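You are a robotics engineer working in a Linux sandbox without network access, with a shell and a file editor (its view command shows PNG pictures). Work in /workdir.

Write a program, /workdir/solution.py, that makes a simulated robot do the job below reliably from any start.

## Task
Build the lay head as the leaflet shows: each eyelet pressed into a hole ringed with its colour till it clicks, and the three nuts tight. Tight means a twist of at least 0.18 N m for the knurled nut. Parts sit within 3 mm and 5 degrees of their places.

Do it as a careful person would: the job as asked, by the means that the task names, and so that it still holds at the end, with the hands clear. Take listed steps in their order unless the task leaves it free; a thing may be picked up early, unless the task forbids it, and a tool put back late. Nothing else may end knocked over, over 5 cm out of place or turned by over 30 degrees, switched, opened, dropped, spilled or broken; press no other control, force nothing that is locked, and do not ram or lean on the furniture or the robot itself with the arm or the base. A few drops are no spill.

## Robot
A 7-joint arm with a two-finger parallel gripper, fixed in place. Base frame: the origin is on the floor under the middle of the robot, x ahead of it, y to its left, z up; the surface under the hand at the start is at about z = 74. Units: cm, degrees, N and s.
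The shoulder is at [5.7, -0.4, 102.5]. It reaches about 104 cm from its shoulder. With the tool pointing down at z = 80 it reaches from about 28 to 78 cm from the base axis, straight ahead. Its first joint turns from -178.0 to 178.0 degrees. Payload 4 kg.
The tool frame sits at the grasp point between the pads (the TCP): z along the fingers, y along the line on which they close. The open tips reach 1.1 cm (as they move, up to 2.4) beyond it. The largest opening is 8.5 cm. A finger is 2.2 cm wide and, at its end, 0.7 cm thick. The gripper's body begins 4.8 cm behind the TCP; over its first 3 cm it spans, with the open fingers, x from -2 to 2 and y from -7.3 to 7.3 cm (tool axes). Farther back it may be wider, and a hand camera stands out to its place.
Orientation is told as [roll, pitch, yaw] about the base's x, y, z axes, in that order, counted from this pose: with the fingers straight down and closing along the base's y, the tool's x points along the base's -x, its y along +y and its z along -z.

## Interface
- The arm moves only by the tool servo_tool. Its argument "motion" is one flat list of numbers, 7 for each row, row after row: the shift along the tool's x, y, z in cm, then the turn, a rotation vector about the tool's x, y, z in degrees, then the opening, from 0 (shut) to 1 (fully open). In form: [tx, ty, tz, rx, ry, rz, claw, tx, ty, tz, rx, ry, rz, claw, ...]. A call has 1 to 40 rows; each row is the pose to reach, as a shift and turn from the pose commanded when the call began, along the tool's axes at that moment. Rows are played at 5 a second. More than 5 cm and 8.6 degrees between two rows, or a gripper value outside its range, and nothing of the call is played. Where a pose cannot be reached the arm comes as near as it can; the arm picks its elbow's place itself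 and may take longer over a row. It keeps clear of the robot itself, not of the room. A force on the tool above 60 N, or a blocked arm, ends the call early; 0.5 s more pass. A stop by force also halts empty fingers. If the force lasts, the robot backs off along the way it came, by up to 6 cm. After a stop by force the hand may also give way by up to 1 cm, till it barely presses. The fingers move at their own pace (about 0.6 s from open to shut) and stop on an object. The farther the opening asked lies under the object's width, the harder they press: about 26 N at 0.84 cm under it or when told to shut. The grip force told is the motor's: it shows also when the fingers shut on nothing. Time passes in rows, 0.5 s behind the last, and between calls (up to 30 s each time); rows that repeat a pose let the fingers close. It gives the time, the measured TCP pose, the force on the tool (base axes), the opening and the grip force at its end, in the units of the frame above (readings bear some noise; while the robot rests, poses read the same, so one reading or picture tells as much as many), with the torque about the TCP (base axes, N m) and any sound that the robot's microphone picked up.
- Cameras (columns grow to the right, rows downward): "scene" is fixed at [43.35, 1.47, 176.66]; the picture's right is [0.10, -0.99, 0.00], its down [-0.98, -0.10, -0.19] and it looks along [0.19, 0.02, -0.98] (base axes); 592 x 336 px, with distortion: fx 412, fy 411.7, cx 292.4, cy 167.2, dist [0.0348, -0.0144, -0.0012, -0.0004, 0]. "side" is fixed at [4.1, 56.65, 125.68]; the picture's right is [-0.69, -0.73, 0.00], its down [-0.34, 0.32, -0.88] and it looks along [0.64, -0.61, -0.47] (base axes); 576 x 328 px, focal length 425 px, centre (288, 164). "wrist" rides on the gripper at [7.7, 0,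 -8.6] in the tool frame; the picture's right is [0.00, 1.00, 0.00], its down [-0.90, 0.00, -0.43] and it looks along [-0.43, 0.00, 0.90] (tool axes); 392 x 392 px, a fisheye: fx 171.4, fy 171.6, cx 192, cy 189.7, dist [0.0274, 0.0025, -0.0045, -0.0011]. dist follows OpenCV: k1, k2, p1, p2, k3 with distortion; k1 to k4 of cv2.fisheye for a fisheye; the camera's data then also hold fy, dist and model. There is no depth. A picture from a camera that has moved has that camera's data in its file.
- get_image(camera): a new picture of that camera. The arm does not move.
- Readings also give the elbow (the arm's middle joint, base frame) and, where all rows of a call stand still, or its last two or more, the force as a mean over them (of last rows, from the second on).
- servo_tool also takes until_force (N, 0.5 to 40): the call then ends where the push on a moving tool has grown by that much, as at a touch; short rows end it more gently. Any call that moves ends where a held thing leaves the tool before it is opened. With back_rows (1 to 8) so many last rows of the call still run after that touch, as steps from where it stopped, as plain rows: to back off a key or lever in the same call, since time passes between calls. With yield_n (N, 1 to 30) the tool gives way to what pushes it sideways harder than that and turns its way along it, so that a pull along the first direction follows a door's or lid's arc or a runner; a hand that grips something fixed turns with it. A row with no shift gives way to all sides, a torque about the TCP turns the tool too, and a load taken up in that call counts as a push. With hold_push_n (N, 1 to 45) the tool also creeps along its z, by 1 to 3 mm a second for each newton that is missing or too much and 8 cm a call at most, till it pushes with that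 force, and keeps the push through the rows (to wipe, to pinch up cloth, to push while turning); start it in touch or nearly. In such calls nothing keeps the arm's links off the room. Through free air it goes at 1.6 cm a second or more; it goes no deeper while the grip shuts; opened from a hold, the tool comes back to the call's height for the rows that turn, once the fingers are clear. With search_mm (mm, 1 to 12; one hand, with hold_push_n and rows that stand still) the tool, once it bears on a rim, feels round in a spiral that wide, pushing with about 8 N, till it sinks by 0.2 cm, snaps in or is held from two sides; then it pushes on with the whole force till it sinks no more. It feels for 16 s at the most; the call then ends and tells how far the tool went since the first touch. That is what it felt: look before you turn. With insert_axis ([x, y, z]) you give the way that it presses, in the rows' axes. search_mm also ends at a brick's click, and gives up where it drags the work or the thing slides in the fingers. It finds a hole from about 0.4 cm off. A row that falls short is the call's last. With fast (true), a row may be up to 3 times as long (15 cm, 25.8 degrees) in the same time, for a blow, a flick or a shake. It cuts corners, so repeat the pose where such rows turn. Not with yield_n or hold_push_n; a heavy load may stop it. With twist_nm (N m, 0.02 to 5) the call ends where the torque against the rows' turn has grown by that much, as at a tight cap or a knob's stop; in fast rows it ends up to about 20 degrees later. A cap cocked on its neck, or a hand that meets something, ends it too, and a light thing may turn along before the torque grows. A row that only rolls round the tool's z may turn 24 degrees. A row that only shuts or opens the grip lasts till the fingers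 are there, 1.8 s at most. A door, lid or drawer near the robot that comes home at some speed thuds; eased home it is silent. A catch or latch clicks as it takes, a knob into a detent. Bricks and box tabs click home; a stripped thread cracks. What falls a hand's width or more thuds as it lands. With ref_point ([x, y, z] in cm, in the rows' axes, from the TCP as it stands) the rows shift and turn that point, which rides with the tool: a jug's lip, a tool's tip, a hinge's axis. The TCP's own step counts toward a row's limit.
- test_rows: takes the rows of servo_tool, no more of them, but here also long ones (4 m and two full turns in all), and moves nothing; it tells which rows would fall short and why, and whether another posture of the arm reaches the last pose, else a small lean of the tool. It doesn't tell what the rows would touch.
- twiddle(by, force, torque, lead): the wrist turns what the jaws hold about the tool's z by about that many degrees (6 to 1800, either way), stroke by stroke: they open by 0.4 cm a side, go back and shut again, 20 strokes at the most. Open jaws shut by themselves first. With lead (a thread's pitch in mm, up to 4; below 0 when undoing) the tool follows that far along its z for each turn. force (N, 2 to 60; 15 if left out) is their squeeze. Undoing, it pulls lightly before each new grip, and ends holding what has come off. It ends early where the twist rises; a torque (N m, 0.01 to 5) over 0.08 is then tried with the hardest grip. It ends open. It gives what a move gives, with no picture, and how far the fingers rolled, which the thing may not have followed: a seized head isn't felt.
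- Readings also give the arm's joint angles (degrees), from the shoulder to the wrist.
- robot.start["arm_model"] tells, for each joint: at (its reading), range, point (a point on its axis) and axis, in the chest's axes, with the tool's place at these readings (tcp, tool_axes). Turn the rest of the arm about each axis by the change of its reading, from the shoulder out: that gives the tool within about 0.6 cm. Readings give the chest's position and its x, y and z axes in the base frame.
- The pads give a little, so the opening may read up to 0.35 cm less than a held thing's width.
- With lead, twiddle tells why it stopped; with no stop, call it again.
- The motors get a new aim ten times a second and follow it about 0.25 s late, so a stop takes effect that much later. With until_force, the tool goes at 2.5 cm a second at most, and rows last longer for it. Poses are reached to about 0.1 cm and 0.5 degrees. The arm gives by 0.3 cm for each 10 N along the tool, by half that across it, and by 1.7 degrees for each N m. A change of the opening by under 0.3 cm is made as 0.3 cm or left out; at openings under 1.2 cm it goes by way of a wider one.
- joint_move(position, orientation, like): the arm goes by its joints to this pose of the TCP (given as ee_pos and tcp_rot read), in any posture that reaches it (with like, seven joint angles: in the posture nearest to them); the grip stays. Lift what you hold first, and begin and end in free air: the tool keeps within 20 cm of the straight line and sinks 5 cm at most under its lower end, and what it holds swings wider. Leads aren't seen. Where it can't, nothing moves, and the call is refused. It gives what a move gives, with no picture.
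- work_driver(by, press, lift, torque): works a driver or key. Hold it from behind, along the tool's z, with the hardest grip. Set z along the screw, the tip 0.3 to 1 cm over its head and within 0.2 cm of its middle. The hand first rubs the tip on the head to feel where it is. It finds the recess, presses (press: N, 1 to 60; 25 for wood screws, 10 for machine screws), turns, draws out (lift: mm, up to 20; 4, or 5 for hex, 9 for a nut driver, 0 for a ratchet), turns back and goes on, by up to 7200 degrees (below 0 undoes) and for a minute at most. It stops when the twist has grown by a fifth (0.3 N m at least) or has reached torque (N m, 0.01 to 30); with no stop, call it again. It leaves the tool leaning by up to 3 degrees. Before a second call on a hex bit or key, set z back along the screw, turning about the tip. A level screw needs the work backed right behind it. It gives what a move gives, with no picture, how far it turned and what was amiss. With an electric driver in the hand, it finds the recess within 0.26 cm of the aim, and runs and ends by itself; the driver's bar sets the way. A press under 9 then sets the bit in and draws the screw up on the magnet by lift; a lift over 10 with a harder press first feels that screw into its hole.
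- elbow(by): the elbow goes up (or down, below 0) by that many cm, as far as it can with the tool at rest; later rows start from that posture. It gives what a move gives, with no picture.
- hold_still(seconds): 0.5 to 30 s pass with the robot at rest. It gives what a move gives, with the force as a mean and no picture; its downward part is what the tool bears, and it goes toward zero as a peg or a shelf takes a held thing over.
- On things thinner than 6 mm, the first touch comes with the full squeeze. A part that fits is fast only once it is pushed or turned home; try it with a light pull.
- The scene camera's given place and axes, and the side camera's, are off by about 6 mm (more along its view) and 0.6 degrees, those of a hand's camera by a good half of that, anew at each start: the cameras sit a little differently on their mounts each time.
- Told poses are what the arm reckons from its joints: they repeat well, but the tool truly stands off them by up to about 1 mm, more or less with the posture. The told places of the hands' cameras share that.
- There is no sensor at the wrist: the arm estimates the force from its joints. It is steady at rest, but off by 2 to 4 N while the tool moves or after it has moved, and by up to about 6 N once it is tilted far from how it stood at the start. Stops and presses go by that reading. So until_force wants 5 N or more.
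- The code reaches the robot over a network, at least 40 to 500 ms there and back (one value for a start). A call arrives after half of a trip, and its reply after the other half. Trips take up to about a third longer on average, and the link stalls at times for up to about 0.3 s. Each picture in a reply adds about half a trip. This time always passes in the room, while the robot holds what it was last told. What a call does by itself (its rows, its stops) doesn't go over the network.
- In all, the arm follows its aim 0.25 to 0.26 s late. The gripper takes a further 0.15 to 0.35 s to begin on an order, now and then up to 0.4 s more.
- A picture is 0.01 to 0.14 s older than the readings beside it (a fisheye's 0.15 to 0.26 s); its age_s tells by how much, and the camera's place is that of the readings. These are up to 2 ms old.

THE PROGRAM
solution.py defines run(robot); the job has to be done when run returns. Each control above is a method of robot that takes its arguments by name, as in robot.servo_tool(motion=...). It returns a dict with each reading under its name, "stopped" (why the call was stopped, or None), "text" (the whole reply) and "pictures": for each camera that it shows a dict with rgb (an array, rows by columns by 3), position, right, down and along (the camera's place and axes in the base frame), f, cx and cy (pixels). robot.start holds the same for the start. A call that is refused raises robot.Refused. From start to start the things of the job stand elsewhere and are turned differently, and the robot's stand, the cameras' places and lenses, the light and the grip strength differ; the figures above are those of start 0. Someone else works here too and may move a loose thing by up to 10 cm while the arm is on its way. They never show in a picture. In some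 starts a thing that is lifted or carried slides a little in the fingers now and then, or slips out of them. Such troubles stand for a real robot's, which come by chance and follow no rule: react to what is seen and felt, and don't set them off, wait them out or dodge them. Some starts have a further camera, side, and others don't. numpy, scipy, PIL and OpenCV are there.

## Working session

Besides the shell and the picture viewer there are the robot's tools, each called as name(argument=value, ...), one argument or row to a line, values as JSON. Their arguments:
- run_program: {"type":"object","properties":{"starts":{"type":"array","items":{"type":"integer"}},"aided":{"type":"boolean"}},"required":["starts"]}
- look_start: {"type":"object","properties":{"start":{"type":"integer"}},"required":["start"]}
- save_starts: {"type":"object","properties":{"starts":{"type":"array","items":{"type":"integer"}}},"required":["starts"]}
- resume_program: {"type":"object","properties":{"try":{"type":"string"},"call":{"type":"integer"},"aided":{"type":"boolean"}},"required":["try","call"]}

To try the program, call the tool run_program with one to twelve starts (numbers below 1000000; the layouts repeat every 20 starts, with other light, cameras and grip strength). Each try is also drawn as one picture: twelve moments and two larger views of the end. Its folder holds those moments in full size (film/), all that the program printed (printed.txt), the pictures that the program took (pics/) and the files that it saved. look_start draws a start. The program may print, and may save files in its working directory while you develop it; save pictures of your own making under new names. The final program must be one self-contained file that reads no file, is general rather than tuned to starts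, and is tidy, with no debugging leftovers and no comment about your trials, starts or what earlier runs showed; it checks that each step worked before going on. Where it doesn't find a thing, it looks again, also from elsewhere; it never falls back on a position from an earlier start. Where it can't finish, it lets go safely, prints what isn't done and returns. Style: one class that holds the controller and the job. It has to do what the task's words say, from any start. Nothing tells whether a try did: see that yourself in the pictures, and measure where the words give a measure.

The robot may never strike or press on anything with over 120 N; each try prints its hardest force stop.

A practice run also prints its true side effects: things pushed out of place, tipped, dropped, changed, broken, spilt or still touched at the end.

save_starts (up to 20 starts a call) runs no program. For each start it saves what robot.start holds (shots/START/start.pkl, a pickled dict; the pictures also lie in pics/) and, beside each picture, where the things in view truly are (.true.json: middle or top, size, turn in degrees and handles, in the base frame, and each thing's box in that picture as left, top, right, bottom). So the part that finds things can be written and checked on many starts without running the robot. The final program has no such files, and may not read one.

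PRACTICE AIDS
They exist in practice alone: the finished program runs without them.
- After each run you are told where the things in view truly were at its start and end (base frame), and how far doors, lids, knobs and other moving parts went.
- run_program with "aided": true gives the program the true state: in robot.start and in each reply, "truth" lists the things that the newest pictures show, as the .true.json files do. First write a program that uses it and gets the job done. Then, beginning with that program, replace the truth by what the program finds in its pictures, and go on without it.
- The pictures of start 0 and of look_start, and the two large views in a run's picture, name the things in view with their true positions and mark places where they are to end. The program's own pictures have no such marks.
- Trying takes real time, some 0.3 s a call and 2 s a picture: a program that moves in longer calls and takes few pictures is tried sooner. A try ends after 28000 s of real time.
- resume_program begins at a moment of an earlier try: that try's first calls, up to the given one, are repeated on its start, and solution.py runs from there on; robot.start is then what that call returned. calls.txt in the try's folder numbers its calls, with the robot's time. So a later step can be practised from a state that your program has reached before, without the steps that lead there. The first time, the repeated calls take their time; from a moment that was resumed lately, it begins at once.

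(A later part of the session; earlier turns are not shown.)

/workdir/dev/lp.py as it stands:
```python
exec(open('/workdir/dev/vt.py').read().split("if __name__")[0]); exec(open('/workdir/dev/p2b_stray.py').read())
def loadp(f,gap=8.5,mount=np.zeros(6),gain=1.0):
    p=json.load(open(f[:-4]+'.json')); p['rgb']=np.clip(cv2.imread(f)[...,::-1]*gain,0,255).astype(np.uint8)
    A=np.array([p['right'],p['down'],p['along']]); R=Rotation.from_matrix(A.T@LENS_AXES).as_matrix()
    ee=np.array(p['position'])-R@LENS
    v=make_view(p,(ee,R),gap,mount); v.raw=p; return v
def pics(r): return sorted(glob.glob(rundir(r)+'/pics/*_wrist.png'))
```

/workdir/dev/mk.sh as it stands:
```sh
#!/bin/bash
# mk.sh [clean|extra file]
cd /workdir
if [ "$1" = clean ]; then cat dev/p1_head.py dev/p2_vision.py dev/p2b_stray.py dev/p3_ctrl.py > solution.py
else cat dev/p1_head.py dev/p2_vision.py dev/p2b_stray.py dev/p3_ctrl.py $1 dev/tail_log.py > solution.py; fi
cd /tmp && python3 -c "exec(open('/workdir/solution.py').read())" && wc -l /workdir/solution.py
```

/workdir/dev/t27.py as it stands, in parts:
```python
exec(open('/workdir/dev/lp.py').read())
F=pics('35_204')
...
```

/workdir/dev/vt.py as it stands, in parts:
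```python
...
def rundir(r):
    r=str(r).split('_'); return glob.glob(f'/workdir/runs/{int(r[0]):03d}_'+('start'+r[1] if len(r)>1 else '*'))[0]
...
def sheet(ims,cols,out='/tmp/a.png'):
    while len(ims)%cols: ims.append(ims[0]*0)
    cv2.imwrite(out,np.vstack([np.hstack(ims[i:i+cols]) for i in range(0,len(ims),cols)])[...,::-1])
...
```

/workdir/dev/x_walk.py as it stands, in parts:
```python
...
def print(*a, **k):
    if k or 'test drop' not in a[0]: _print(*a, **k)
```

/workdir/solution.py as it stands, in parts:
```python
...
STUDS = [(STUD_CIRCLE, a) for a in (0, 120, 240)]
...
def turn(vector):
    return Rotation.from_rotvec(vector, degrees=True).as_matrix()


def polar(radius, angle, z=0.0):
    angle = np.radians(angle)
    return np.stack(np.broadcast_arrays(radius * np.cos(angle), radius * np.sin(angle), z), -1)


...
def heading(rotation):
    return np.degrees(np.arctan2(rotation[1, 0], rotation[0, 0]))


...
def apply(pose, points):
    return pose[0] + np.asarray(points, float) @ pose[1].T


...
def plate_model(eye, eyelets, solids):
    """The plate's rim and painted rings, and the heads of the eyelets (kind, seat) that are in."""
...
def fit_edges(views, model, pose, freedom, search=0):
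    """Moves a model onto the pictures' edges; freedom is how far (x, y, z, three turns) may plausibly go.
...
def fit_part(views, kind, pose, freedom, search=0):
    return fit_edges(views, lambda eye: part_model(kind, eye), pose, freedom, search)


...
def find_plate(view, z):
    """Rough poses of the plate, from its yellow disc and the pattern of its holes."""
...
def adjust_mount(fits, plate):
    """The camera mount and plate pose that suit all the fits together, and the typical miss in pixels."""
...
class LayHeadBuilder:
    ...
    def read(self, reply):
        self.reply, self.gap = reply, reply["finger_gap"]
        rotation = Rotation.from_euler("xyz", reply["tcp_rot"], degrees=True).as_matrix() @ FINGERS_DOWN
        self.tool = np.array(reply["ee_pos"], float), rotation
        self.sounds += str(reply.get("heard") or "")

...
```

```bash
cd /workdir; dev/mk.sh clean; awk 'length>120{print FILENAME": "FNR}' solution.py; diff dev/solution_v035.py solution.py; cp solution.py dev/solution_v036.py; pgrep -fa python | head
```

```text
1568 /workdir/solution.py
59a60
> PROOF_TORQUES = (0.35, 0.29, 0.24)                          # N m, try by try: a weak grip may slip at the first
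61a63
> HIGHLIGHT = 205.0                                           # what a burnt-out pixel counts as, at least
273,276c275,279
<     dull = pixels[(high - low < 0.3 * high) & (high > 35) & (high < 200)]
<     if len(dull) > 500:
<         image *= (TABLE_COLOUR / np.median(dull, 0)).astype(np.float32)
<     smooth = cv2.GaussianBlur(image, (0, 0), 0.6)
---
>     dull = pixels[(high - low < 0.3 * high) & (high > 25) & (high < 245)]
>     gain = TABLE_COLOUR / np.median(dull, 0) if len(dull) > 500 else np.ones(3)
>     smooth = cv2.GaussianBlur((image * gain).astype(np.float32), (0, 0), 0.6)
>     burnt_out = np.clip((image - 243) / 9, 0, 1)
>     image = (image * gain + burnt_out * np.maximum(HIGHLIGHT - 255 * gain, 0)).astype(np.float32)
353c356
<     if top[0] > 1.15 * top[1] + 5 or bore[0] > bore[1] + 17:
---
>     if top[0] > 1.15 * top[1] + 5 or bore[1] < min(bore[0] - 17, 100):
391c394,395
< # group. Glare and blur shift the edges of a group alike. Group RIDGE is the middle of a painted line.
---
> # group. Glare and blur shift the edges of a group alike. Group RIDGE is the middle of a painted line,
> # at which either the signal or the red dips.
490c494,495
<     return np.where(signal.any(-1), (across * signal).sum(-1), np.linalg.norm(across, axis=-1))
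---
>     response = np.where(signal.any(-1), (across * signal).sum(-1), np.linalg.norm(across, axis=-1))
>     return np.where(ridge[..., 0], np.maximum(response, across[..., 0]), response)
652,658c657,663
<     """The colours of the painted rings, told against the yellow round them: three black, three pink."""
<     red, green, _ = np.transpose([
<         np.nanmean([ring_colour(view, centre, radius) - ring_colour(view, centre, radius + 0.45) for view in views], 0)
<         for centre, radius in zip((apply(plate, polar(*hole)) for hole in HOLES), RING_RADII)])
<     black = np.argsort(red)[:3]
<     pink = [index for index in np.argsort(green - 0.5 * red) if index not in black][:3]
<     return ["black" if index in black else "pink" if index in pink else "white" for index in range(len(HOLES))]
---
>     """The colours of the painted rings: the wide ones are pink, and of the others the three darkest are black."""
>     shades = [np.nanmean([ring_colour(view, centre, radius) - ring_colour(view, centre, radius + 0.45)
>                           for view in views])
>               for centre, radius in zip((apply(plate, polar(*hole)) for hole in HOLES), RING_RADII)]
>     black = np.argsort(shades)[:PARTS["black"].count]
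>     return ["pink" if radius == max(RING_RADII) else "black" if index in black else "white"
>             for index, radius in enumerate(RING_RADII)]
1470c1475
<     def bears_twist(self):
---
>     def bears_twist(self, torque):
1474,1477c1479,1480
<         for torque in (NUT_TORQUE + 0.05, NUT_TORQUE - 0.05):
<             if self.move(*[self.stance - [0, 0, 0, angle, 0] for angle in range(2, 31, 2)], twist_nm=torque):
<                 return True
<         return False
---
>         return any(self.move(*[self.stance - [0, 0, 0, angle, 0] for angle in range(2, 31, 2)], twist_nm=limit)
>                    for limit in (torque, PROOF_TORQUES[-1]))
1480,1481c1483,1484
<         """Runs a nut down, and makes sure with one slow turn that it bears the twist."""
<         held, rolled = self.held, 0
---
>         """Runs a nut down, and makes sure with a slow turn that it bears the twist."""
>         held, rolled, proofs = self.held, 0, iter(PROOF_TORQUES)
1487c1490
<             if (self.reply["stopped"] or rolled > 2200) and self.bears_twist():
---
>             if (self.reply["stopped"] or rolled > 2200) and self.bears_twist(next(proofs, PROOF_TORQUES[-1])):
```

run_program(
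  starts=[200,326,310,311,312,313,314,315,316,317,318,319],
)

```text
start 200: the program ran to its end; ended at 1466 s after 636 calls; force stops 0; side effects: none; picture: runs/037_start200/film.png
truly, at the start (base frame, cm): lay plate middle [63.4, 4.6, 78.4], turned -107.0 degrees; die carrier middle [74.7, -20.1, 75.1], turned -91.0 degrees; closing die middle [59.5, -32.5, 75.4], turned -90.0 degrees; long spacer middle [62.0, -13.5, 77.3], turned -90.0 degrees; long spacer middle [62.0, -20.0, 77.3], turned -90.0 degrees; long spacer middle [62.0, -26.5, 77.3], turned -90.0 degrees; pink eyelet middle [58.5, 34.8, 75.6], turned -90.0 degrees; pink eyelet middle [64.1, 40.2, 75.6], turned -90.0 degrees; pink eyelet middle [58.5, 24.0, 75.6], turned -90.0 degrees; black eyelet middle [64.1, 29.4, 75.6], turned -90.0 degrees; white eyelet middle [69.7, 34.8, 75.6], turned -90.0 degrees; white eyelet middle [58.5, 40.2, 75.6], turned -90.0 degrees; black eyelet middle [69.7, 24.0, 75.6], turned -90.0 degrees; white eyelet middle [58.5, 29.4, 75.6], turned -90.0 degrees; white eyelet middle [64.1, 34.8, 75.6], turned -90.0 degrees; black eyelet middle [69.7, 40.2, 75.6], turned -90.0 degrees
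truly, at the end (base frame, cm): lay plate middle [63.4, 4.6, 78.4], turned -107.0 degrees; die carrier middle [64.9, 4.1, 82.3], turned -106.0 degrees; closing die middle [63.4, 4.6, 83.4], turned -55.0 degrees; long spacer middle [69.5, 2.7, 78.7], turned -74.0 degrees; long spacer middle [58.8, 0.1, 78.7], turned -68.0 degrees; long spacer middle [61.9, 10.7, 78.7], turned -57.0 degrees; pink eyelet middle [60.1, 5.5, 76.2], turned -104.0 degrees; pink eyelet middle [64.1, 1.3, 76.2], turned -125.0 degrees; pink eyelet middle [65.8, 6.9, 76.2], turned -110.0 degrees; black eyelet middle [69.9, 10.7, 76.2], turned -95.0 degrees; white eyelet middle [70.6, -0.8, 76.2], turned 176.0 degrees; white eyelet middle [58.4, 12.1, 76.2], turned -120.0 degrees; black eyelet middle [54.7, 7.1, 76.2], turned -105.0 degrees; white eyelet middle [72.3, 5.1, 76.2], turned -111.0 degrees; white eyelet middle [55.1, 1.0, 76.2], turned -120.0 degrees; black eyelet middle [65.4, -4.2, 76.2], turned -125.0 degrees
Trying again: the part slipped out of the fingers
The lay head is built.

start 326: the program ran to its end; ended at 1431 s after 586 calls; force stops 0; side effects: none; picture: runs/037_start326/film.png
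truly, at the start (base frame, cm): lay plate middle [62.4, 5.6, 78.4], turned -87.0 degrees; die carrier middle [80.6, -19.9, 75.1], turned -116.0 degrees; closing die middle [63.0, -33.2, 75.4], turned -69.0 degrees; long spacer middle [62.0, -13.5, 77.3], turned -90.0 degrees; long spacer middle [62.0, -20.0, 77.3], turned -90.0 degrees; long spacer middle [62.0, -26.5, 77.3], turned -90.0 degrees; pink eyelet middle [58.5, 34.8, 75.6], turned -90.0 degrees; pink eyelet middle [64.1, 40.2, 75.6], turned -90.0 degrees; pink eyelet middle [58.5, 24.0, 75.6], turned -90.0 degrees; black eyelet middle [64.1, 29.4, 75.6], turned -90.0 degrees; white eyelet middle [69.7, 34.8, 75.6], turned -90.0 degrees; white eyelet middle [58.5, 40.2, 75.6], turned -90.0 degrees; black eyelet middle [69.7, 24.0, 75.6], turned -90.0 degrees; white eyelet middle [58.5, 29.4, 75.6], turned -90.0 degrees; white eyelet middle [64.1, 34.8, 75.6], turned -90.0 degrees; black eyelet middle [69.7, 40.2, 75.6], turned -90.0 degrees
truly, at the end (base frame, cm): lay plate middle [62.4, 5.6, 78.4], turned -87.0 degrees; die carrier middle [64.1, 5.8, 82.3], turned -87.0 degrees; closing die middle [62.5, 5.7, 83.4], turned -34.0 degrees; long spacer middle [68.9, 6.0, 78.7], turned -60.0 degrees; long spacer middle [59.0, 11.0, 78.7], turned -57.0 degrees; long spacer middle [59.6, -0.1, 78.7], turned -68.0 degrees; pink eyelet middle [59.0, 5.4, 76.2], turned -80.0 degrees; pink eyelet middle [64.3, 2.8, 76.2], turned -120.0 degrees; pink eyelet middle [64.0, 8.7, 76.2], turned -105.0 degrees; black eyelet middle [66.5, 13.7, 76.2], turned -126.0 degrees; white eyelet middle [71.1, 3.1, 76.2], turned -160.0 degrees; white eyelet middle [55.2, 11.0, 76.2], turned -110.0 degrees; black eyelet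 middle [53.4, 5.1, 76.2], turned -105.0 degrees; white eyelet middle [70.7, 9.2, 76.2], turned -85.0 degrees; white eyelet middle [55.9, -0.6, 76.2], turned -121.0 degrees; black eyelet middle [67.4, -1.9, 76.2], turned -120.0 degrees
The lay head is built.

start 310: the program ran to its end; ended at 1426 s after 607 calls; force stops 0; side effects: none; picture: runs/037_start310/film.png
truly, at the start (base frame, cm): lay plate middle [62.4, 4.9, 78.4], turned -113.0 degrees; die carrier middle [79.2, -20.0, 75.1], turned -81.0 degrees; closing die middle [62.5, -35.9, 75.4], turned -90.0 degrees; long spacer middle [62.0, -13.5, 77.3], turned -90.0 degrees; long spacer middle [62.0, -20.0, 77.3], turned -90.0 degrees; long spacer middle [62.0, -26.5, 77.3], turned -90.0 degrees; pink eyelet middle [58.5, 34.8, 75.6], turned -90.0 degrees; pink eyelet middle [64.1, 40.2, 75.6], turned -90.0 degrees; pink eyelet middle [58.5, 24.0, 75.6], turned -90.0 degrees; black eyelet middle [64.1, 29.4, 75.6], turned -90.0 degrees; white eyelet middle [69.7, 34.8, 75.6], turned -90.0 degrees; white eyelet middle [58.5, 40.2, 75.6], turned -90.0 degrees; black eyelet middle [69.7, 24.0, 75.6], turned -90.0 degrees; white eyelet middle [58.5, 29.4, 75.6], turned -90.0 degrees; white eyelet middle [64.1, 34.8, 75.6], turned -90.0 degrees; black eyelet middle [69.7, 40.2, 75.6], turned -90.0 degrees
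truly, at the end (base frame, cm): lay plate middle [62.4, 4.9, 78.4], turned -113.0 degrees; die carrier middle [63.8, 4.3, 82.3], turned -113.0 degrees; closing die middle [62.4, 4.9, 83.4], turned -50.0 degrees; long spacer middle [57.3, 1.1, 78.7], turned -67.0 degrees; long spacer middle [61.6, 11.3, 78.7], turned -58.0 degrees; long spacer middle [68.3, 2.4, 78.7], turned -65.0 degrees; pink eyelet middle [59.3, 6.2, 76.2], turned -110.0 degrees; pink eyelet middle [62.8, 1.5, 76.2], turned -125.0 degrees; pink eyelet middle [65.1, 7.0, 76.2], turned -120.0 degrees; black eyelet middle [69.6, 10.3, 76.2], turned -100.0 degrees; white eyelet middle [69.0, -1.2, 76.2], turned -51.0 degrees; white eyelet middle [58.3, 12.9, 76.2], turned -125.0 degrees; black eyelet middle [54.1, 8.4, 76.2], turned -110.0 degrees; white eyelet middle [71.4, 4.5, 76.2], turned -115.0 degrees; white eyelet middle [53.8, 2.3, 76.2], turned -115.0 degrees; black eyelet middle [63.5, -4.0, 76.2], turned -125.0 degrees
The lay head is built.

start 311: the program ran to its end; ended at 1668 s after 611 calls; force stops 0; side effects: none; picture: runs/037_start311/film.png
truly, at the start (base frame, cm): lay plate middle [65.3, 5.5, 78.4], turned -97.0 degrees; die carrier middle [74.3, -18.7, 75.1], turned -93.0 degrees; closing die middle [79.4, -34.7, 75.4], turned -126.0 degrees; long spacer middle [62.0, -13.5, 77.3], turned -90.0 degrees; long spacer middle [62.0, -20.0, 77.3], turned -90.0 degrees; long spacer middle [62.0, -26.5, 77.3], turned -90.0 degrees; pink eyelet middle [58.5, 34.8, 75.6], turned -90.0 degrees; pink eyelet middle [64.1, 40.2, 75.6], turned -90.0 degrees; pink eyelet middle [58.5, 24.0, 75.6], turned -90.0 degrees; black eyelet middle [64.1, 29.4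, 75.6], turned -90.0 degrees; white eyelet middle [69.7, 34.8, 75.6], turned -90.0 degrees; white eyelet middle [58.5, 40.2, 75.6], turned -90.0 degrees; black eyelet middle [69.7, 24.0, 75.6], turned -90.0 degrees; white eyelet middle [58.5, 29.4, 75.6], turned -90.0 degrees; white eyelet middle [64.1, 34.8, 75.6], turned -90.0 degrees; black eyelet middle [69.7, 40.2, 75.6], turned -90.0 degrees
truly, at the end (base frame, cm): lay plate middle [65.3, 5.5, 78.4], turned -97.0 degrees; die carrier middle [66.9, 5.3, 82.3], turned -97.0 degrees; closing die middle [65.4, 5.5, 83.4], turned -96.0 degrees; long spacer middle [71.6, 4.7, 78.7], turned -66.0 degrees; long spacer middle [62.8, 11.5, 78.7], turned -58.0 degrees; long spacer middle [61.4, 0.4, 78.7], turned -68.0 degrees; pink eyelet middle [61.9, 6.0, 76.2], turned -95.0 degrees; pink eyelet middle [66.6, 2.4, 76.2], turned -125.0 degrees; pink eyelet middle [67.4, 8.2, 76.2], turned -109.0 degrees; black eyelet middle [70.7, 12.7, 76.2], turned -85.0 degrees; white eyelet middle [73.3, 1.4, 76.2], turned 178.0 degrees; white eyelet middle [59.2, 12.1, 76.2], turned -110.0 degrees; black eyelet middle [56.4, 6.6, 76.2], turned -104.0 degrees; white eyelet middle [74.1, 7.5, 76.2], turned -102.0 degrees; white eyelet middle [57.8, 0.6, 76.2], turned -120.0 degrees; black eyelet middle [68.8, -2.8, 76.2], turned -126.0 degrees
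The lay head is built.

start 312: the program ran to its end; ended at 1422 s after 598 calls; force stops 0; side effects: none; picture: runs/037_start312/film.png
truly, at the start (base frame, cm): lay plate middle [63.4, 5.8, 78.4], turned -110.0 degrees; die carrier middle [77.0, -19.0, 75.1], turned -66.0 degrees; closing die middle [68.1, -32.2, 75.4], turned -72.0 degrees; long spacer middle [62.0, -13.5, 77.3], turned -90.0 degrees; long spacer middle [62.0, -20.0, 77.3], turned -90.0 degrees; long spacer middle [62.0, -26.5, 77.3], turned -90.0 degrees; pink eyelet middle [58.5, 34.8, 75.6], turned -90.0 degrees; pink eyelet middle [64.1, 40.2, 75.6], turned -90.0 degrees; pink eyelet middle [58.5, 24.0, 75.6], turned -90.0 degrees; black eyelet middle [64.1, 29.4, 75.6], turned -90.0 degrees; white eyelet middle [69.7, 34.8, 75.6], turned -90.0 degrees; white eyelet middle [58.5, 40.2, 75.6], turned -90.0 degrees; black eyelet middle [69.7, 24.0, 75.6], turned -90.0 degrees; white eyelet middle [58.5, 29.4, 75.6], turned -90.0 degrees; white eyelet middle [64.1, 34.8, 75.6], turned -90.0 degrees; black eyelet middle [69.7, 40.2, 75.6], turned -90.0 degrees
truly, at the end (base frame, cm): lay plate middle [63.4, 5.8, 78.4], turned -110.0 degrees; die carrier middle [63.2, 7.5, 82.3], turned 10.0 degrees; closing die middle [63.5, 5.9, 83.4], turned -37.0 degrees; long spacer middle [69.5, 3.7, 78.7], turned -62.0 degrees; long spacer middle [62.4, 12.1, 78.7], turned -60.0 degrees; long spacer middle [58.6, 1.7, 78.7], turned -66.0 degrees; pink eyelet middle [60.2, 7.0, 76.2], turned -105.0 degrees; pink eyelet middle [64.1, 2.5, 76.2], turned -125.0 degrees; pink eyelet middle [66.0, 8.0, 76.2], turned -116.0 degrees; black eyelet middle [70.3, 11.6,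 76.2], turned -95.0 degrees; white eyelet middle [70.4, 0.1, 76.2], turned -55.0 degrees; white eyelet middle [58.9, 13.6, 76.2], turned -120.0 degrees; black eyelet middle [55.0, 8.8, 76.2], turned -110.0 degrees; white eyelet middle [72.4, 5.9, 76.2], turned -109.0 degrees; white eyelet middle [55.0, 2.7, 76.2], turned -115.0 degrees; black eyelet middle [65.1, -3.0, 76.2], turned -125.0 degrees
The lay head is built.

start 313: the program ran to its end; ended at 1406 s after 601 calls; force stops 0; side effects: none; picture: runs/037_start313/film.png
truly, at the start (base frame, cm): lay plate middle [65.4, 2.9, 78.4], turned -100.0 degrees; die carrier middle [81.1, -19.9, 75.1], turned -76.0 degrees; closing die middle [71.2, -35.9, 75.4], turned -78.0 degrees; long spacer middle [62.0, -13.5, 77.3], turned -90.0 degrees; long spacer middle [62.0, -20.0, 77.3], turned -90.0 degrees; long spacer middle [62.0, -26.5, 77.3], turned -90.0 degrees; pink eyelet middle [58.5, 34.8, 75.6], turned -90.0 degrees; pink eyelet middle [64.1, 40.2, 75.6], turned -90.0 degrees; pink eyelet middle [58.5, 24.0, 75.6], turned -90.0 degrees; black eyelet middle [64.1, 29.4, 75.6], turned -90.0 degrees; white eyelet middle [69.7, 34.8, 75.6], turned -89.0 degrees; white eyelet middle [58.5, 40.2, 75.6], turned -90.0 degrees; black eyelet middle [69.7, 24.0, 75.6], turned -90.0 degrees; white eyelet middle [58.5, 29.4, 75.6], turned -90.0 degrees; white eyelet middle [64.1, 34.8, 75.6], turned -90.0 degrees; black eyelet middle [69.7, 40.2, 75.6], turned -90.0 degrees
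truly, at the end (base frame, cm): lay plate middle [65.4, 2.8, 78.4], turned -101.0 degrees; die carrier middle [67.0, 2.5, 82.3], turned -101.0 degrees; closing die middle [65.4, 2.8, 83.4], turned -44.0 degrees; long spacer middle [71.7, 1.6, 78.7], turned -68.0 degrees; long spacer middle [63.3, 8.9, 78.7], turned -59.0 degrees; long spacer middle [61.2, -2.1, 78.7], turned -68.0 degrees; pink eyelet middle [62.0, 3.4, 76.2], turned -95.0 degrees; pink eyelet middle [66.5, -0.4, 76.2], turned -125.0 degrees; pink eyelet middle [67.6, 5.4, 76.2], turned -111.0 degrees; black eyelet middle [71.3, 9.6, 76.2], turned -86.0 degrees; white eyelet middle [73.1, -1.8, 76.2], turned -179.0 degrees; white eyelet middle [59.7, 9.8, 76.2], turned -115.0 degrees; black eyelet middle [56.5, 4.5, 76.2], turned -105.0 degrees; white eyelet middle [74.3, 4.2, 76.2], turned -106.0 degrees; white eyelet middle [57.5, -1.6, 76.2], turned -121.0 degrees; black eyelet middle [68.3, -5.7, 76.2], turned -125.0 degrees
The lay head is built.

start 314: the program ran to its end; ended at 1719 s after 607 calls; force stops 0; side effects: none; picture: runs/037_start314/film.png
truly, at the start (base frame, cm): lay plate middle [64.6, 4.4, 78.4], turned -90.0 degrees; die carrier middle [77.2, -19.4, 75.1], turned -92.0 degrees; closing die middle [72.1, -32.8, 75.4], turned -99.0 degrees; long spacer middle [62.0, -13.5, 77.3], turned -90.0 degrees; long spacer middle [62.0, -20.0, 77.3], turned -90.0 degrees; long spacer middle [62.0, -26.5, 77.3], turned -90.0 degrees; pink eyelet middle [58.5, 34.8, 75.6], turned -90.0 degrees; pink eyelet middle [64.1, 40.2, 75.6], turned -90.0 degrees; pink eyelet middle [58.5, 24.0, 75.6], turned -90.0 degrees; black eyelet middle [64.1, 29.4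, 75.6], turned -90.0 degrees; white eyelet middle [69.7, 34.8, 75.6], turned -90.0 degrees; white eyelet middle [58.6, 40.2, 75.6], turned -87.0 degrees; black eyelet middle [69.7, 24.0, 75.6], turned -90.0 degrees; white eyelet middle [58.5, 29.4, 75.6], turned -90.0 degrees; white eyelet middle [64.1, 34.8, 75.6], turned -90.0 degrees; black eyelet middle [69.7, 40.2, 75.6], turned -90.0 degrees
truly, at the end (base frame, cm): lay plate middle [64.5, 4.4, 78.4], turned -91.0 degrees; die carrier middle [66.1, 4.4, 82.3], turned -90.0 degrees; closing die middle [64.6, 4.4, 83.4], turned -69.0 degrees; long spacer middle [61.4, 10.0, 78.7], turned -59.0 degrees; long spacer middle [70.9, 4.4, 78.7], turned -64.0 degrees; long spacer middle [61.2, -1.2, 78.7], turned -66.0 degrees; pink eyelet middle [61.1, 4.4, 76.2], turned -85.0 degrees; pink eyelet middle [66.2, 1.4, 76.2], turned -125.0 degrees; pink eyelet middle [66.2, 7.3, 76.2], turned -111.0 degrees; black eyelet middle [69.1, 12.1, 76.2], turned -126.0 degrees; white eyelet middle [72.9, 1.2, 76.2], turned -167.0 degrees; white eyelet middle [57.7, 10.3, 76.2], turned -113.0 degrees; black eyelet middle [55.5, 4.5, 76.2], turned -105.0 degrees; white eyelet middle [73.0, 7.4, 76.2], turned -91.0 degrees; white eyelet middle [57.5, -1.3, 76.2], turned -121.0 degrees; black eyelet middle [68.9, -3.4, 76.2], turned -120.0 degrees
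The lay head is built.

start 315: the program ran to its end; ended at 1532 s after 596 calls; force stops 0; side effects: none; picture: runs/037_start315/film.png
truly, at the start (base frame, cm): lay plate middle [63.4, 2.8, 78.4], turned -104.0 degrees; die carrier middle [74.6, -20.0, 75.1], turned -94.0 degrees; closing die middle [80.0, -33.3, 75.4], turned -99.0 degrees; long spacer middle [62.0, -13.5, 77.3], turned -90.0 degrees; long spacer middle [62.0, -20.0, 77.3], turned -90.0 degrees; long spacer middle [62.0, -26.5, 77.3], turned -90.0 degrees; pink eyelet middle [58.5, 34.8, 75.6], turned -90.0 degrees; pink eyelet middle [64.1, 40.2, 75.6], turned -90.0 degrees; pink eyelet middle [58.5, 24.0, 75.6], turned -90.0 degrees; black eyelet middle [64.1, 29.4, 75.6], turned -90.0 degrees; white eyelet middle [69.7, 34.8, 75.6], turned -90.0 degrees; white eyelet middle [58.5, 40.2, 75.6], turned -90.0 degrees; black eyelet middle [69.7, 24.0, 75.6], turned -90.0 degrees; white eyelet middle [58.5, 29.4, 75.6], turned -90.0 degrees; white eyelet middle [64.1, 34.8, 75.6], turned -90.0 degrees; black eyelet middle [69.7, 40.2, 75.6], turned -90.0 degrees
truly, at the end (base frame, cm): lay plate middle [63.4, 2.8, 78.4], turned -104.0 degrees; die carrier middle [64.9, 2.4, 82.3], turned -105.0 degrees; closing die middle [63.3, 2.8, 83.4], turned -71.0 degrees; long spacer middle [69.6, 1.2, 78.7], turned -65.0 degrees; long spacer middle [61.7, 9.0, 78.7], turned -58.0 degrees; long spacer middle [59.0, -1.7, 78.7], turned -68.0 degrees; pink eyelet middle [60.1, 3.7, 76.2], turned -100.0 degrees; pink eyelet middle [64.3, -0.4, 76.2], turned -125.0 degrees; pink eyelet middle [65.7, 5.3, 76.2], turned -110.0 degrees; black eyelet middle [69.6, 9.3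, 76.2], turned -90.0 degrees; white eyelet middle [70.8, -2.2, 76.2], turned 171.0 degrees; white eyelet middle [58.1, 10.1, 76.2], turned -115.0 degrees; black eyelet middle [54.6, 5.1, 76.2], turned -105.0 degrees; white eyelet middle [72.3, 3.7, 76.2], turned -112.0 degrees; white eyelet middle [55.3, -1.1, 76.2], turned -119.0 degrees; black eyelet middle [65.8, -5.8, 76.1], turned -125.0 degrees
The lay head is built.

start 316: the program ran to its end; ended at 1591 s after 595 calls; force stops 0; side effects: none; picture: runs/037_start316/film.png
truly, at the start (base frame, cm): lay plate middle [62.0, 3.7, 78.4], turned -97.0 degrees; die carrier middle [77.1, -23.2, 75.1], turned -81.0 degrees; closing die middle [72.1, -36.6, 75.4], turned -58.0 degrees; long spacer middle [62.0, -13.5, 77.3], turned -90.0 degrees; long spacer middle [62.0, -20.0, 77.3], turned -90.0 degrees; long spacer middle [62.0, -26.5, 77.3], turned -90.0 degrees; pink eyelet middle [58.5, 34.8, 75.6], turned -90.0 degrees; pink eyelet middle [64.1, 40.2, 75.6], turned -90.0 degrees; pink eyelet middle [58.5, 24.0, 75.6], turned -90.0 degrees; black eyelet middle [64.1, 29.4, 75.6], turned -90.0 degrees; white eyelet middle [69.7, 34.8, 75.6], turned -90.0 degrees; white eyelet middle [58.5, 40.2, 75.6], turned -90.0 degrees; black eyelet middle [69.7, 24.0, 75.6], turned -90.0 degrees; white eyelet middle [58.5, 29.4, 75.6], turned -90.0 degrees; white eyelet middle [64.1, 34.8, 75.6], turned -90.0 degrees; black eyelet middle [69.7, 40.2, 75.6], turned -90.0 degrees
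truly, at the end (base frame, cm): lay plate middle [61.9, 3.6, 78.4], turned -97.0 degrees; die carrier middle [63.5, 3.4, 82.3], turned -97.0 degrees; closing die middle [61.9, 3.6, 83.4], turned -23.0 degrees; long spacer middle [68.3, 2.8, 78.7], turned -69.0 degrees; long spacer middle [58.0, -1.5, 78.7], turned -68.0 degrees; long spacer middle [59.4, 9.5, 78.7], turned -56.0 degrees; pink eyelet middle [58.5, 4.0, 76.2], turned -95.0 degrees; pink eyelet middle [63.2, 0.5, 76.2], turned -124.0 degrees; pink eyelet middle [64.0, 6.3, 76.2], turned -111.0 degrees; black eyelet middle [67.3, 10.8, 76.2], turned -85.0 degrees; white eyelet middle [69.9, -0.5, 76.2], turned -172.0 degrees; white eyelet middle [55.8, 10.2, 76.2], turned -115.0 degrees; black eyelet middle [53.0, 4.7, 76.2], turned -105.0 degrees; white eyelet middle [70.7, 5.6, 76.2], turned -100.0 degrees; white eyelet middle [54.3, -1.3, 76.2], turned -121.0 degrees; black eyelet middle [65.4, -4.7, 76.2], turned -125.0 degrees
The lay head is built.

start 317: the program ran to its end; ended at 1568 s after 599 calls; force stops 0; side effects: none; picture: runs/037_start317/film.png
truly, at the start (base frame, cm): lay plate middle [67.5, 6.6, 78.4], turned -80.0 degrees; die carrier middle [77.9, -21.9, 75.1], turned -94.0 degrees; closing die middle [69.3, -37.3, 75.4], turned -127.0 degrees; long spacer middle [62.0, -13.5, 77.3], turned -90.0 degrees; long spacer middle [62.0, -20.0, 77.3], turned -90.0 degrees; long spacer middle [62.0, -26.5, 77.3], turned -90.0 degrees; pink eyelet middle [58.5, 34.8, 75.6], turned -90.0 degrees; pink eyelet middle [64.1, 40.2, 75.6], turned -90.0 degrees; pink eyelet middle [58.5, 24.0, 75.6], turned -90.0 degrees; black eyelet middle [64.1, 29.4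, 75.6], turned -90.0 degrees; white eyelet middle [69.7, 34.8, 75.6], turned -90.0 degrees; white eyelet middle [58.5, 40.3, 75.6], turned -87.0 degrees; black eyelet middle [69.7, 24.0, 75.6], turned -90.0 degrees; white eyelet middle [58.5, 29.4, 75.6], turned -90.0 degrees; white eyelet middle [64.1, 34.8, 75.6], turned -90.0 degrees; black eyelet middle [69.7, 40.2, 75.6], turned -90.0 degrees
truly, at the end (base frame, cm): lay plate middle [67.5, 6.6, 78.4], turned -80.0 degrees; die carrier middle [69.1, 6.9, 82.3], turned -80.0 degrees; closing die middle [67.6, 6.6, 83.4], turned -96.0 degrees; long spacer middle [73.8, 7.7, 78.7], turned -63.0 degrees; long spacer middle [63.4, 11.5, 78.7], turned -59.0 degrees; long spacer middle [65.3, 0.6, 78.7], turned -68.0 degrees; pink eyelet middle [64.2, 6.0, 76.2], turned -155.0 degrees; pink eyelet middle [69.7, 4.0, 76.2], turned -120.0 degrees; pink eyelet middle [68.7, 9.8, 76.2], turned -105.0 degrees; black eyelet middle [70.6, 15.1, 76.2], turned -115.0 degrees; white eyelet middle [76.4, 5.1, 76.2], turned -162.0 degrees; white eyelet middle [59.7, 11.1, 76.2], turned -111.0 degrees; black eyelet middle [58.7, 5.0, 76.2], turned -105.0 degrees; white eyelet middle [75.3, 11.1, 76.2], turned -85.0 degrees; white eyelet middle [61.8, -0.3, 76.2], turned -122.0 degrees; black eyelet middle [73.4, -0.3, 76.2], turned -119.0 degrees
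The lay head is built.

start 318: the program ran to its end; ended at 1491 s after 612 calls; force stops 0; side effects: none; picture: runs/037_start318/film.png
truly, at the start (base frame, cm): lay plate middle [68.7, 5.4, 78.4], turned -83.0 degrees; die carrier middle [74.3, -17.8, 75.1], turned -102.0 degrees; closing die middle [82.3, -32.2, 75.4], turned -75.0 degrees; long spacer middle [62.0, -13.5, 77.3], turned -90.0 degrees; long spacer middle [62.0, -20.0, 77.3], turned -90.0 degrees; long spacer middle [62.0, -26.5, 77.3], turned -90.0 degrees; pink eyelet middle [58.5, 34.8, 75.6], turned -90.0 degrees; pink eyelet middle [64.1, 40.2, 75.6], turned -90.0 degrees; pink eyelet middle [58.5, 24.0, 75.6], turned -90.0 degrees; black eyelet middle [64.1, 29.4, 75.6], turned -90.0 degrees; white eyelet middle [69.7, 34.8, 75.6], turned -90.0 degrees; white eyelet middle [58.5, 40.2, 75.6], turned -90.0 degrees; black eyelet middle [69.7, 24.0, 75.6], turned -90.0 degrees; white eyelet middle [58.5, 29.4, 75.6], turned -90.0 degrees; white eyelet middle [64.1, 34.8, 75.6], turned -90.0 degrees; black eyelet middle [69.7, 40.2, 75.6], turned -90.0 degrees
truly, at the end (base frame, cm): lay plate middle [68.7, 5.4, 78.4], turned -83.0 degrees; die carrier middle [70.4, 5.6, 82.3], turned -83.0 degrees; closing die middle [68.8, 5.4, 83.4], turned -46.0 degrees; long spacer middle [75.1, 6.2, 78.7], turned -62.0 degrees; long spacer middle [64.8, 10.5, 78.7], turned -60.0 degrees; long spacer middle [66.3, -0.6, 78.7], turned -67.0 degrees; pink eyelet middle [65.3, 5.0, 76.2], turned -154.0 degrees; pink eyelet middle [70.8, 2.7, 76.2], turned -124.0 degrees; pink eyelet middle [70.0, 8.5, 76.2], turned -105.0 degrees; black eyelet middle [72.2, 13.7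, 76.2], turned -120.0 degrees; white eyelet middle [77.5, 3.4, 76.2], turned -168.0 degrees; white eyelet middle [61.1, 10.3, 76.2], turned -115.0 degrees; black eyelet middle [59.8, 4.2, 76.2], turned -105.0 degrees; white eyelet middle [76.7, 9.5, 76.2], turned -93.0 degrees; white eyelet middle [62.6, -1.2, 76.2], turned -120.0 degrees; black eyelet middle [74.2, -1.8, 76.2], turned -121.0 degrees
The lay head is built.

start 319: the program ran to its end; ended at 1635 s after 626 calls; force stops 0; side effects: none; picture: runs/037_start319/film.png
truly, at the start (base frame, cm): lay plate middle [67.3, 6.9, 78.4], turned -73.0 degrees; die carrier middle [73.4, -20.3, 75.1], turned -82.0 degrees; closing die middle [65.0, -35.9, 75.4], turned -95.0 degrees; long spacer middle [62.0, -13.5, 77.3], turned -90.0 degrees; long spacer middle [62.0, -20.0, 77.3], turned -90.0 degrees; long spacer middle [62.0, -26.5, 77.3], turned -90.0 degrees; pink eyelet middle [58.5, 34.8, 75.6], turned -90.0 degrees; pink eyelet middle [64.1, 40.2, 75.6], turned -90.0 degrees; pink eyelet middle [58.5, 24.0, 75.6], turned -90.0 degrees; black eyelet middle [64.1, 29.4, 75.6], turned -90.0 degrees; white eyelet middle [69.7, 34.8, 75.6], turned -90.0 degrees; white eyelet middle [58.5, 40.2, 75.6], turned -90.0 degrees; black eyelet middle [69.7, 24.0, 75.6], turned -90.0 degrees; white eyelet middle [58.5, 29.4, 75.6], turned -101.0 degrees; white eyelet middle [64.1, 34.8, 75.6], turned -90.0 degrees; black eyelet middle [69.7, 40.2, 75.6], turned -90.0 degrees
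truly, at the end (base frame, cm): lay plate middle [67.4, 6.9, 78.4], turned -73.0 degrees; die carrier middle [68.9, 7.4, 82.3], turned -73.0 degrees; closing die middle [67.4, 6.9, 83.4], turned -60.0 degrees; long spacer middle [73.5, 8.8, 78.7], turned -61.0 degrees; long spacer middle [62.7, 11.3, 78.7], turned -60.0 degrees; long spacer middle [66.0, 0.7, 78.7], turned -66.0 degrees; pink eyelet middle [64.1, 5.9, 76.2], turned -144.0 degrees; pink eyelet middle [69.9, 4.6, 76.2], turned -120.0 degrees; pink eyelet middle [68.1, 10.2, 76.2], turned -105.0 degrees; black eyelet middle [69.3, 15.7, 76.2], turned -111.0 degrees; white eyelet middle [76.4, 6.5, 76.2], turned -154.0 degrees; white eyelet middle [59.1, 10.3, 76.2], turned -115.0 degrees; black eyelet middle [58.8, 4.2, 76.2], turned -105.0 degrees; white eyelet middle [74.5, 12.4, 76.2], turned -81.0 degrees; white eyelet middle [62.5, -0.7, 76.2], turned -122.0 degrees; black eyelet middle [74.0, 0.8, 76.2], turned -116.0 degrees
Trying again: the part slipped out of the fingers
The lay head is built.
```

```bash
cd /workdir; cat > dev/t29.py <<'E'
exec(open('/workdir/dev/lp.py').read())
import re,os
ims=[]
for s in (200,326,310,311,312,313,314,315,316,317,318,319):
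    r=f'37_{s}'; F=sorted(pics(r),key=lambda f:int(os.path.basename(f).split('_')[0]))
    sol=[(*polar(*q)[:2],0,6.5,0.6) for q in STUDS]; model=lambda eye: plate_model(eye,[],sol)
    v=loadp(F[2]); plate=max([fit_edges([v],model,p,(1,1,.5,1,1,4),3) for p in find_plate(v,76.2)],key=lambda f:f.quality).pose
    plate=(np.r_[plate[0][:2],76.2],turn([0,0,heading(plate[1])])); views=[loadp(f) for f in F[3:9]]
    for freedom, search in (((1, 1, 0.5, 1, 1, 2), 9), ((0.1, 0.1, 0.1, 0.2, 0.2, 0.3), 0)):
        mount,plate,err=adjust_mount([fit_edges([v],model,plate,freedom,search) for v in views],plate)
    last=[loadp(f,gap=4.0,mount=mount) for f in F[-2:]]; out=[]
    for q in STUDS:
        fit=max((fit_part(last,'nut',(apply(plate,polar(*q,7.95+dz)),np.eye(3)),(0.05,0.05,0.4,0,0,0)) for dz in (0,0.35,0.7)),key=lambda f:f.quality)
        out.append(f'{fit.pose[0][2]-76.2-7.95:+.2f}(q{fit.quality:.2f})' if fit.quality>0.6 else 'hidden')
    print(s,'nut tops against fully down, cm:',*out)
    im=cv2.imread(rundir(r)+'/film.png')[...,::-1]; im=cv2.resize(im[600:1000,760:1160][90:290,100:300],None,fx=2,fy=2,interpolation=cv2.INTER_CUBIC)
    im=cv2.resize(cv2.imread(F[-2])[60:290,80:310,::-1],(400,400),interpolation=cv2.INTER_CUBIC); cv2.putText(im,str(s),(5,20),0,0.7,(255,0,0),2); ims.append(im)
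sheet(ims,4)
E
python3 dev/t29.py; cmp solution.py dev/solution_v036.py && cmp solution.py runs/037_start319/solution.py && echo unchanged; ls runs/037_start319/film
```

```text
200 nut tops against fully down, cm: -0.03(q0.64) -0.02(q0.95) -0.25(q0.89)
326 nut tops against fully down, cm: -0.05(q0.78) -0.10(q0.95) -0.17(q0.96)
310 nut tops against fully down, cm: hidden -0.04(q0.99) -0.20(q0.82)
311 nut tops against fully down, cm: hidden -0.02(q0.96) -0.05(q0.97)
312 nut tops against fully down, cm: hidden -0.05(q0.98) -0.18(q0.89)
313 nut tops against fully down, cm: -0.11(q0.68) -0.09(q0.98) -0.21(q0.98)
314 nut tops against fully down, cm: -0.12(q0.68) -0.12(q0.94) -0.25(q0.83)
315 nut tops against fully down, cm: hidden -0.06(q0.97) -0.12(q0.98)
316 nut tops against fully down, cm: -0.13(q0.60) -0.23(q0.97) -0.18(q0.95)
317 nut tops against fully down, cm: -0.05(q0.77) -0.11(q0.91) -0.09(q0.95)
318 nut tops against fully down, cm: hidden -0.08(q0.99) -0.12(q0.98)
319 nut tops against fully down, cm: -0.02(q0.75) -0.14(q0.96) -0.12(q0.97)
unchanged
00_0s.png
01_47s.png
02_100s.png
03_144s.png
04_203s.png
05_295s.png
06_459s.png
07_628s.png
08_774s.png
09_962s.png
10_1326s.png
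11_1635s.png
```

View /tmp/a.png

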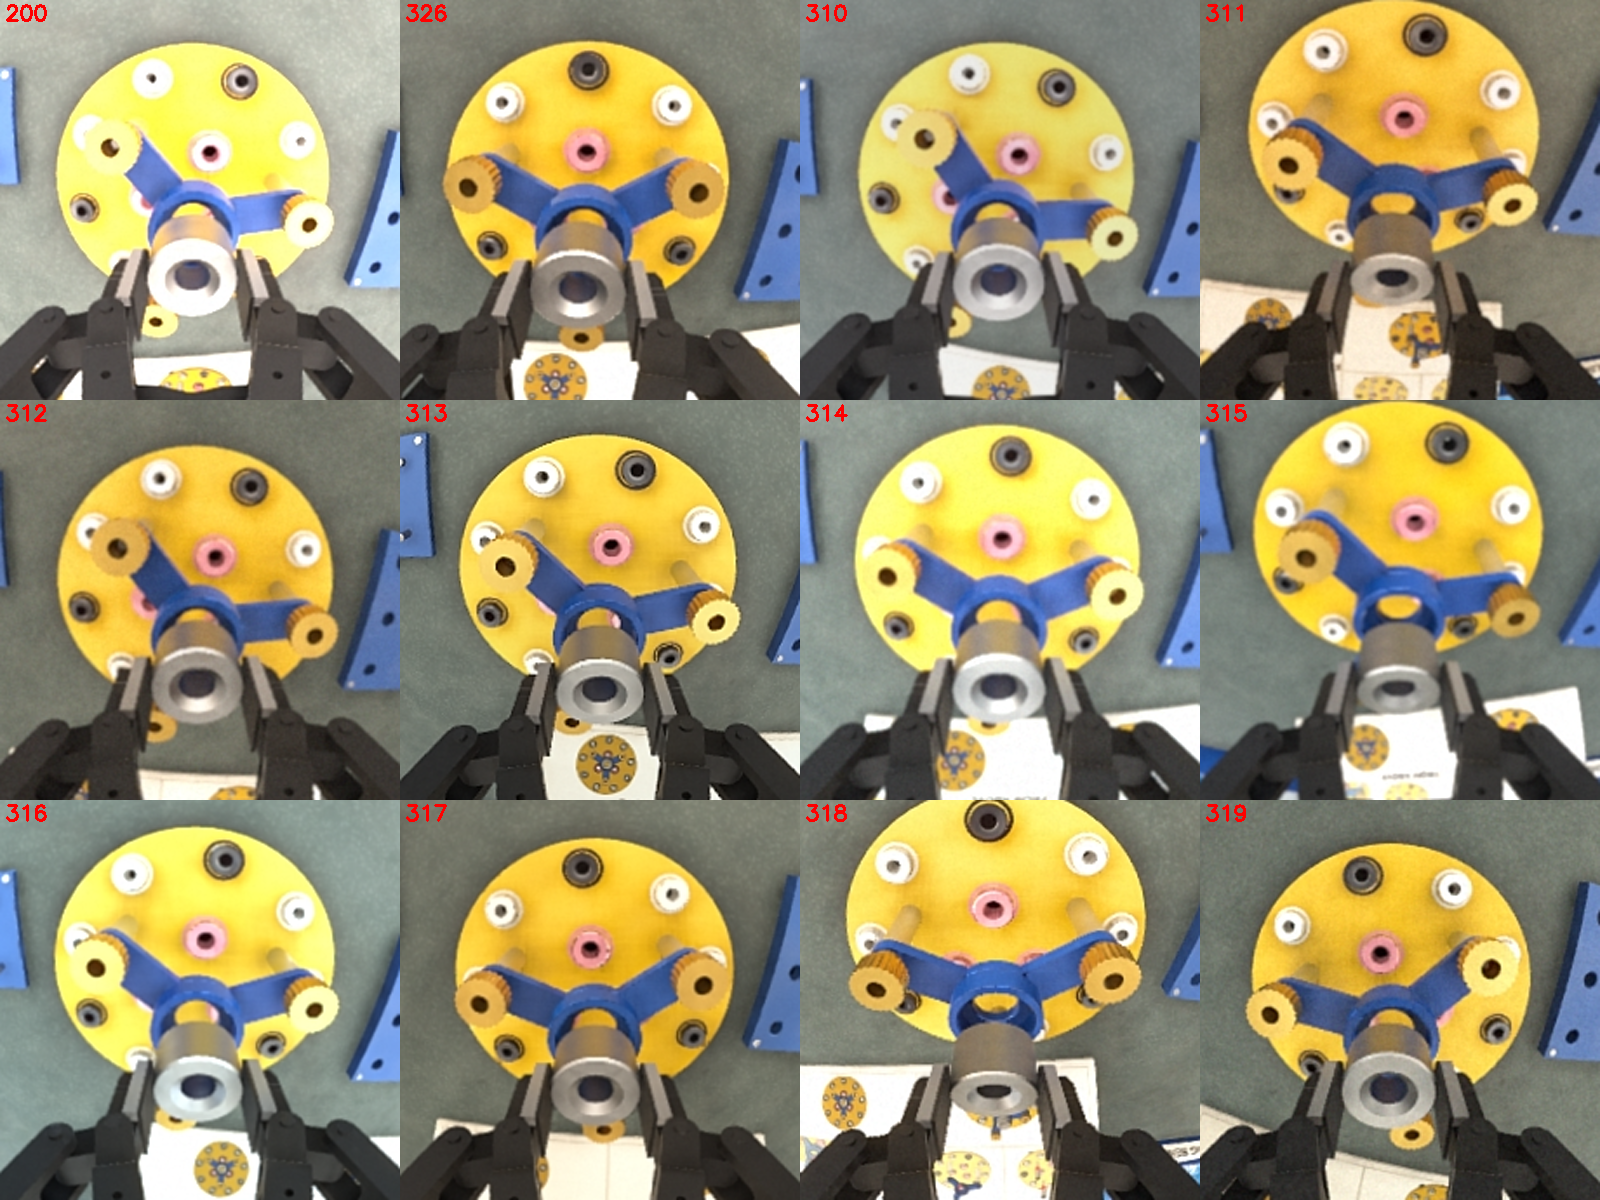

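View /workdir/runs/037_start319/film.png

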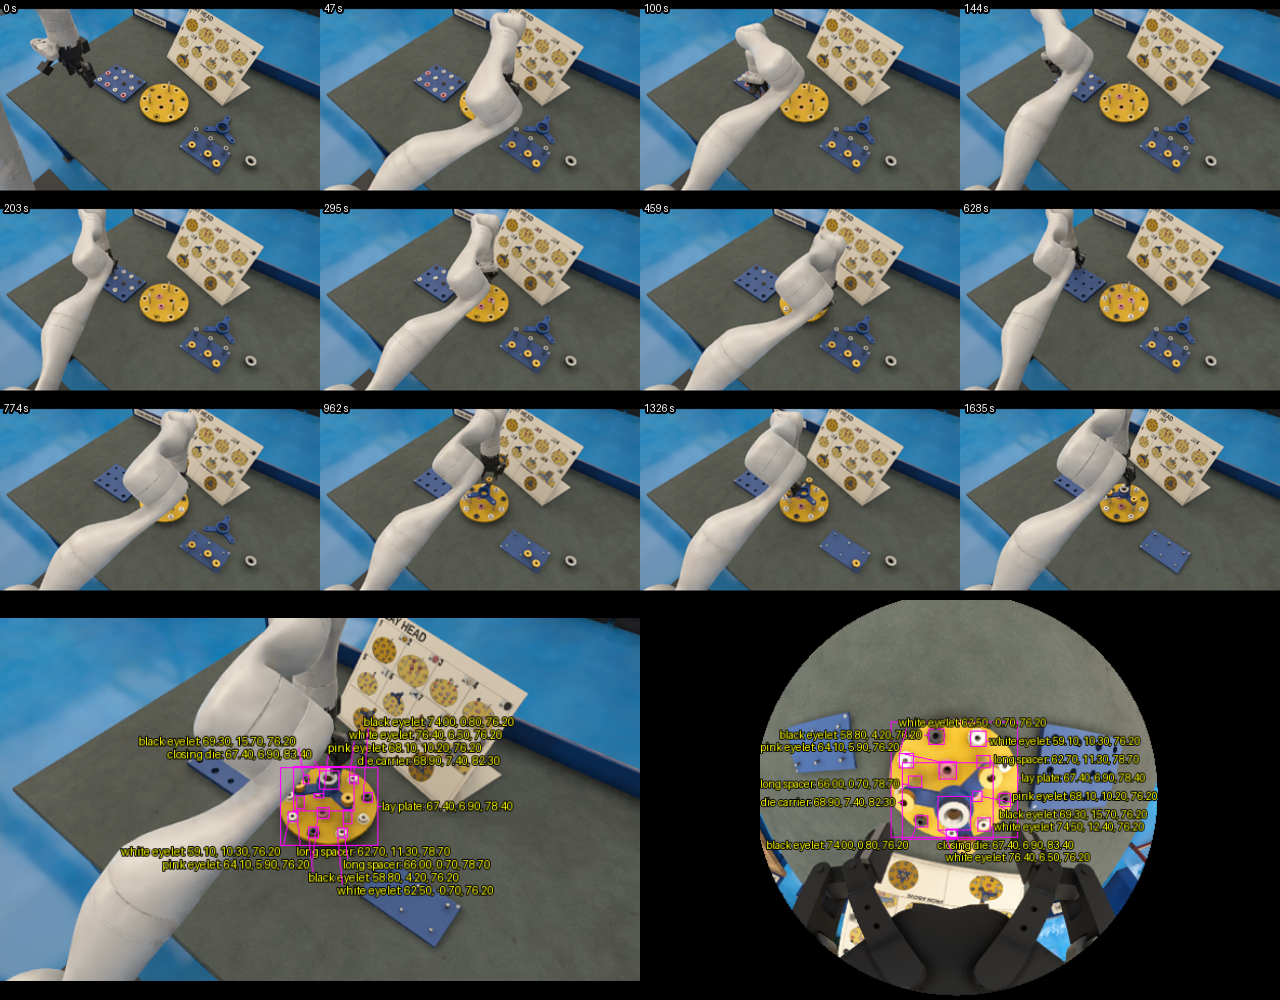

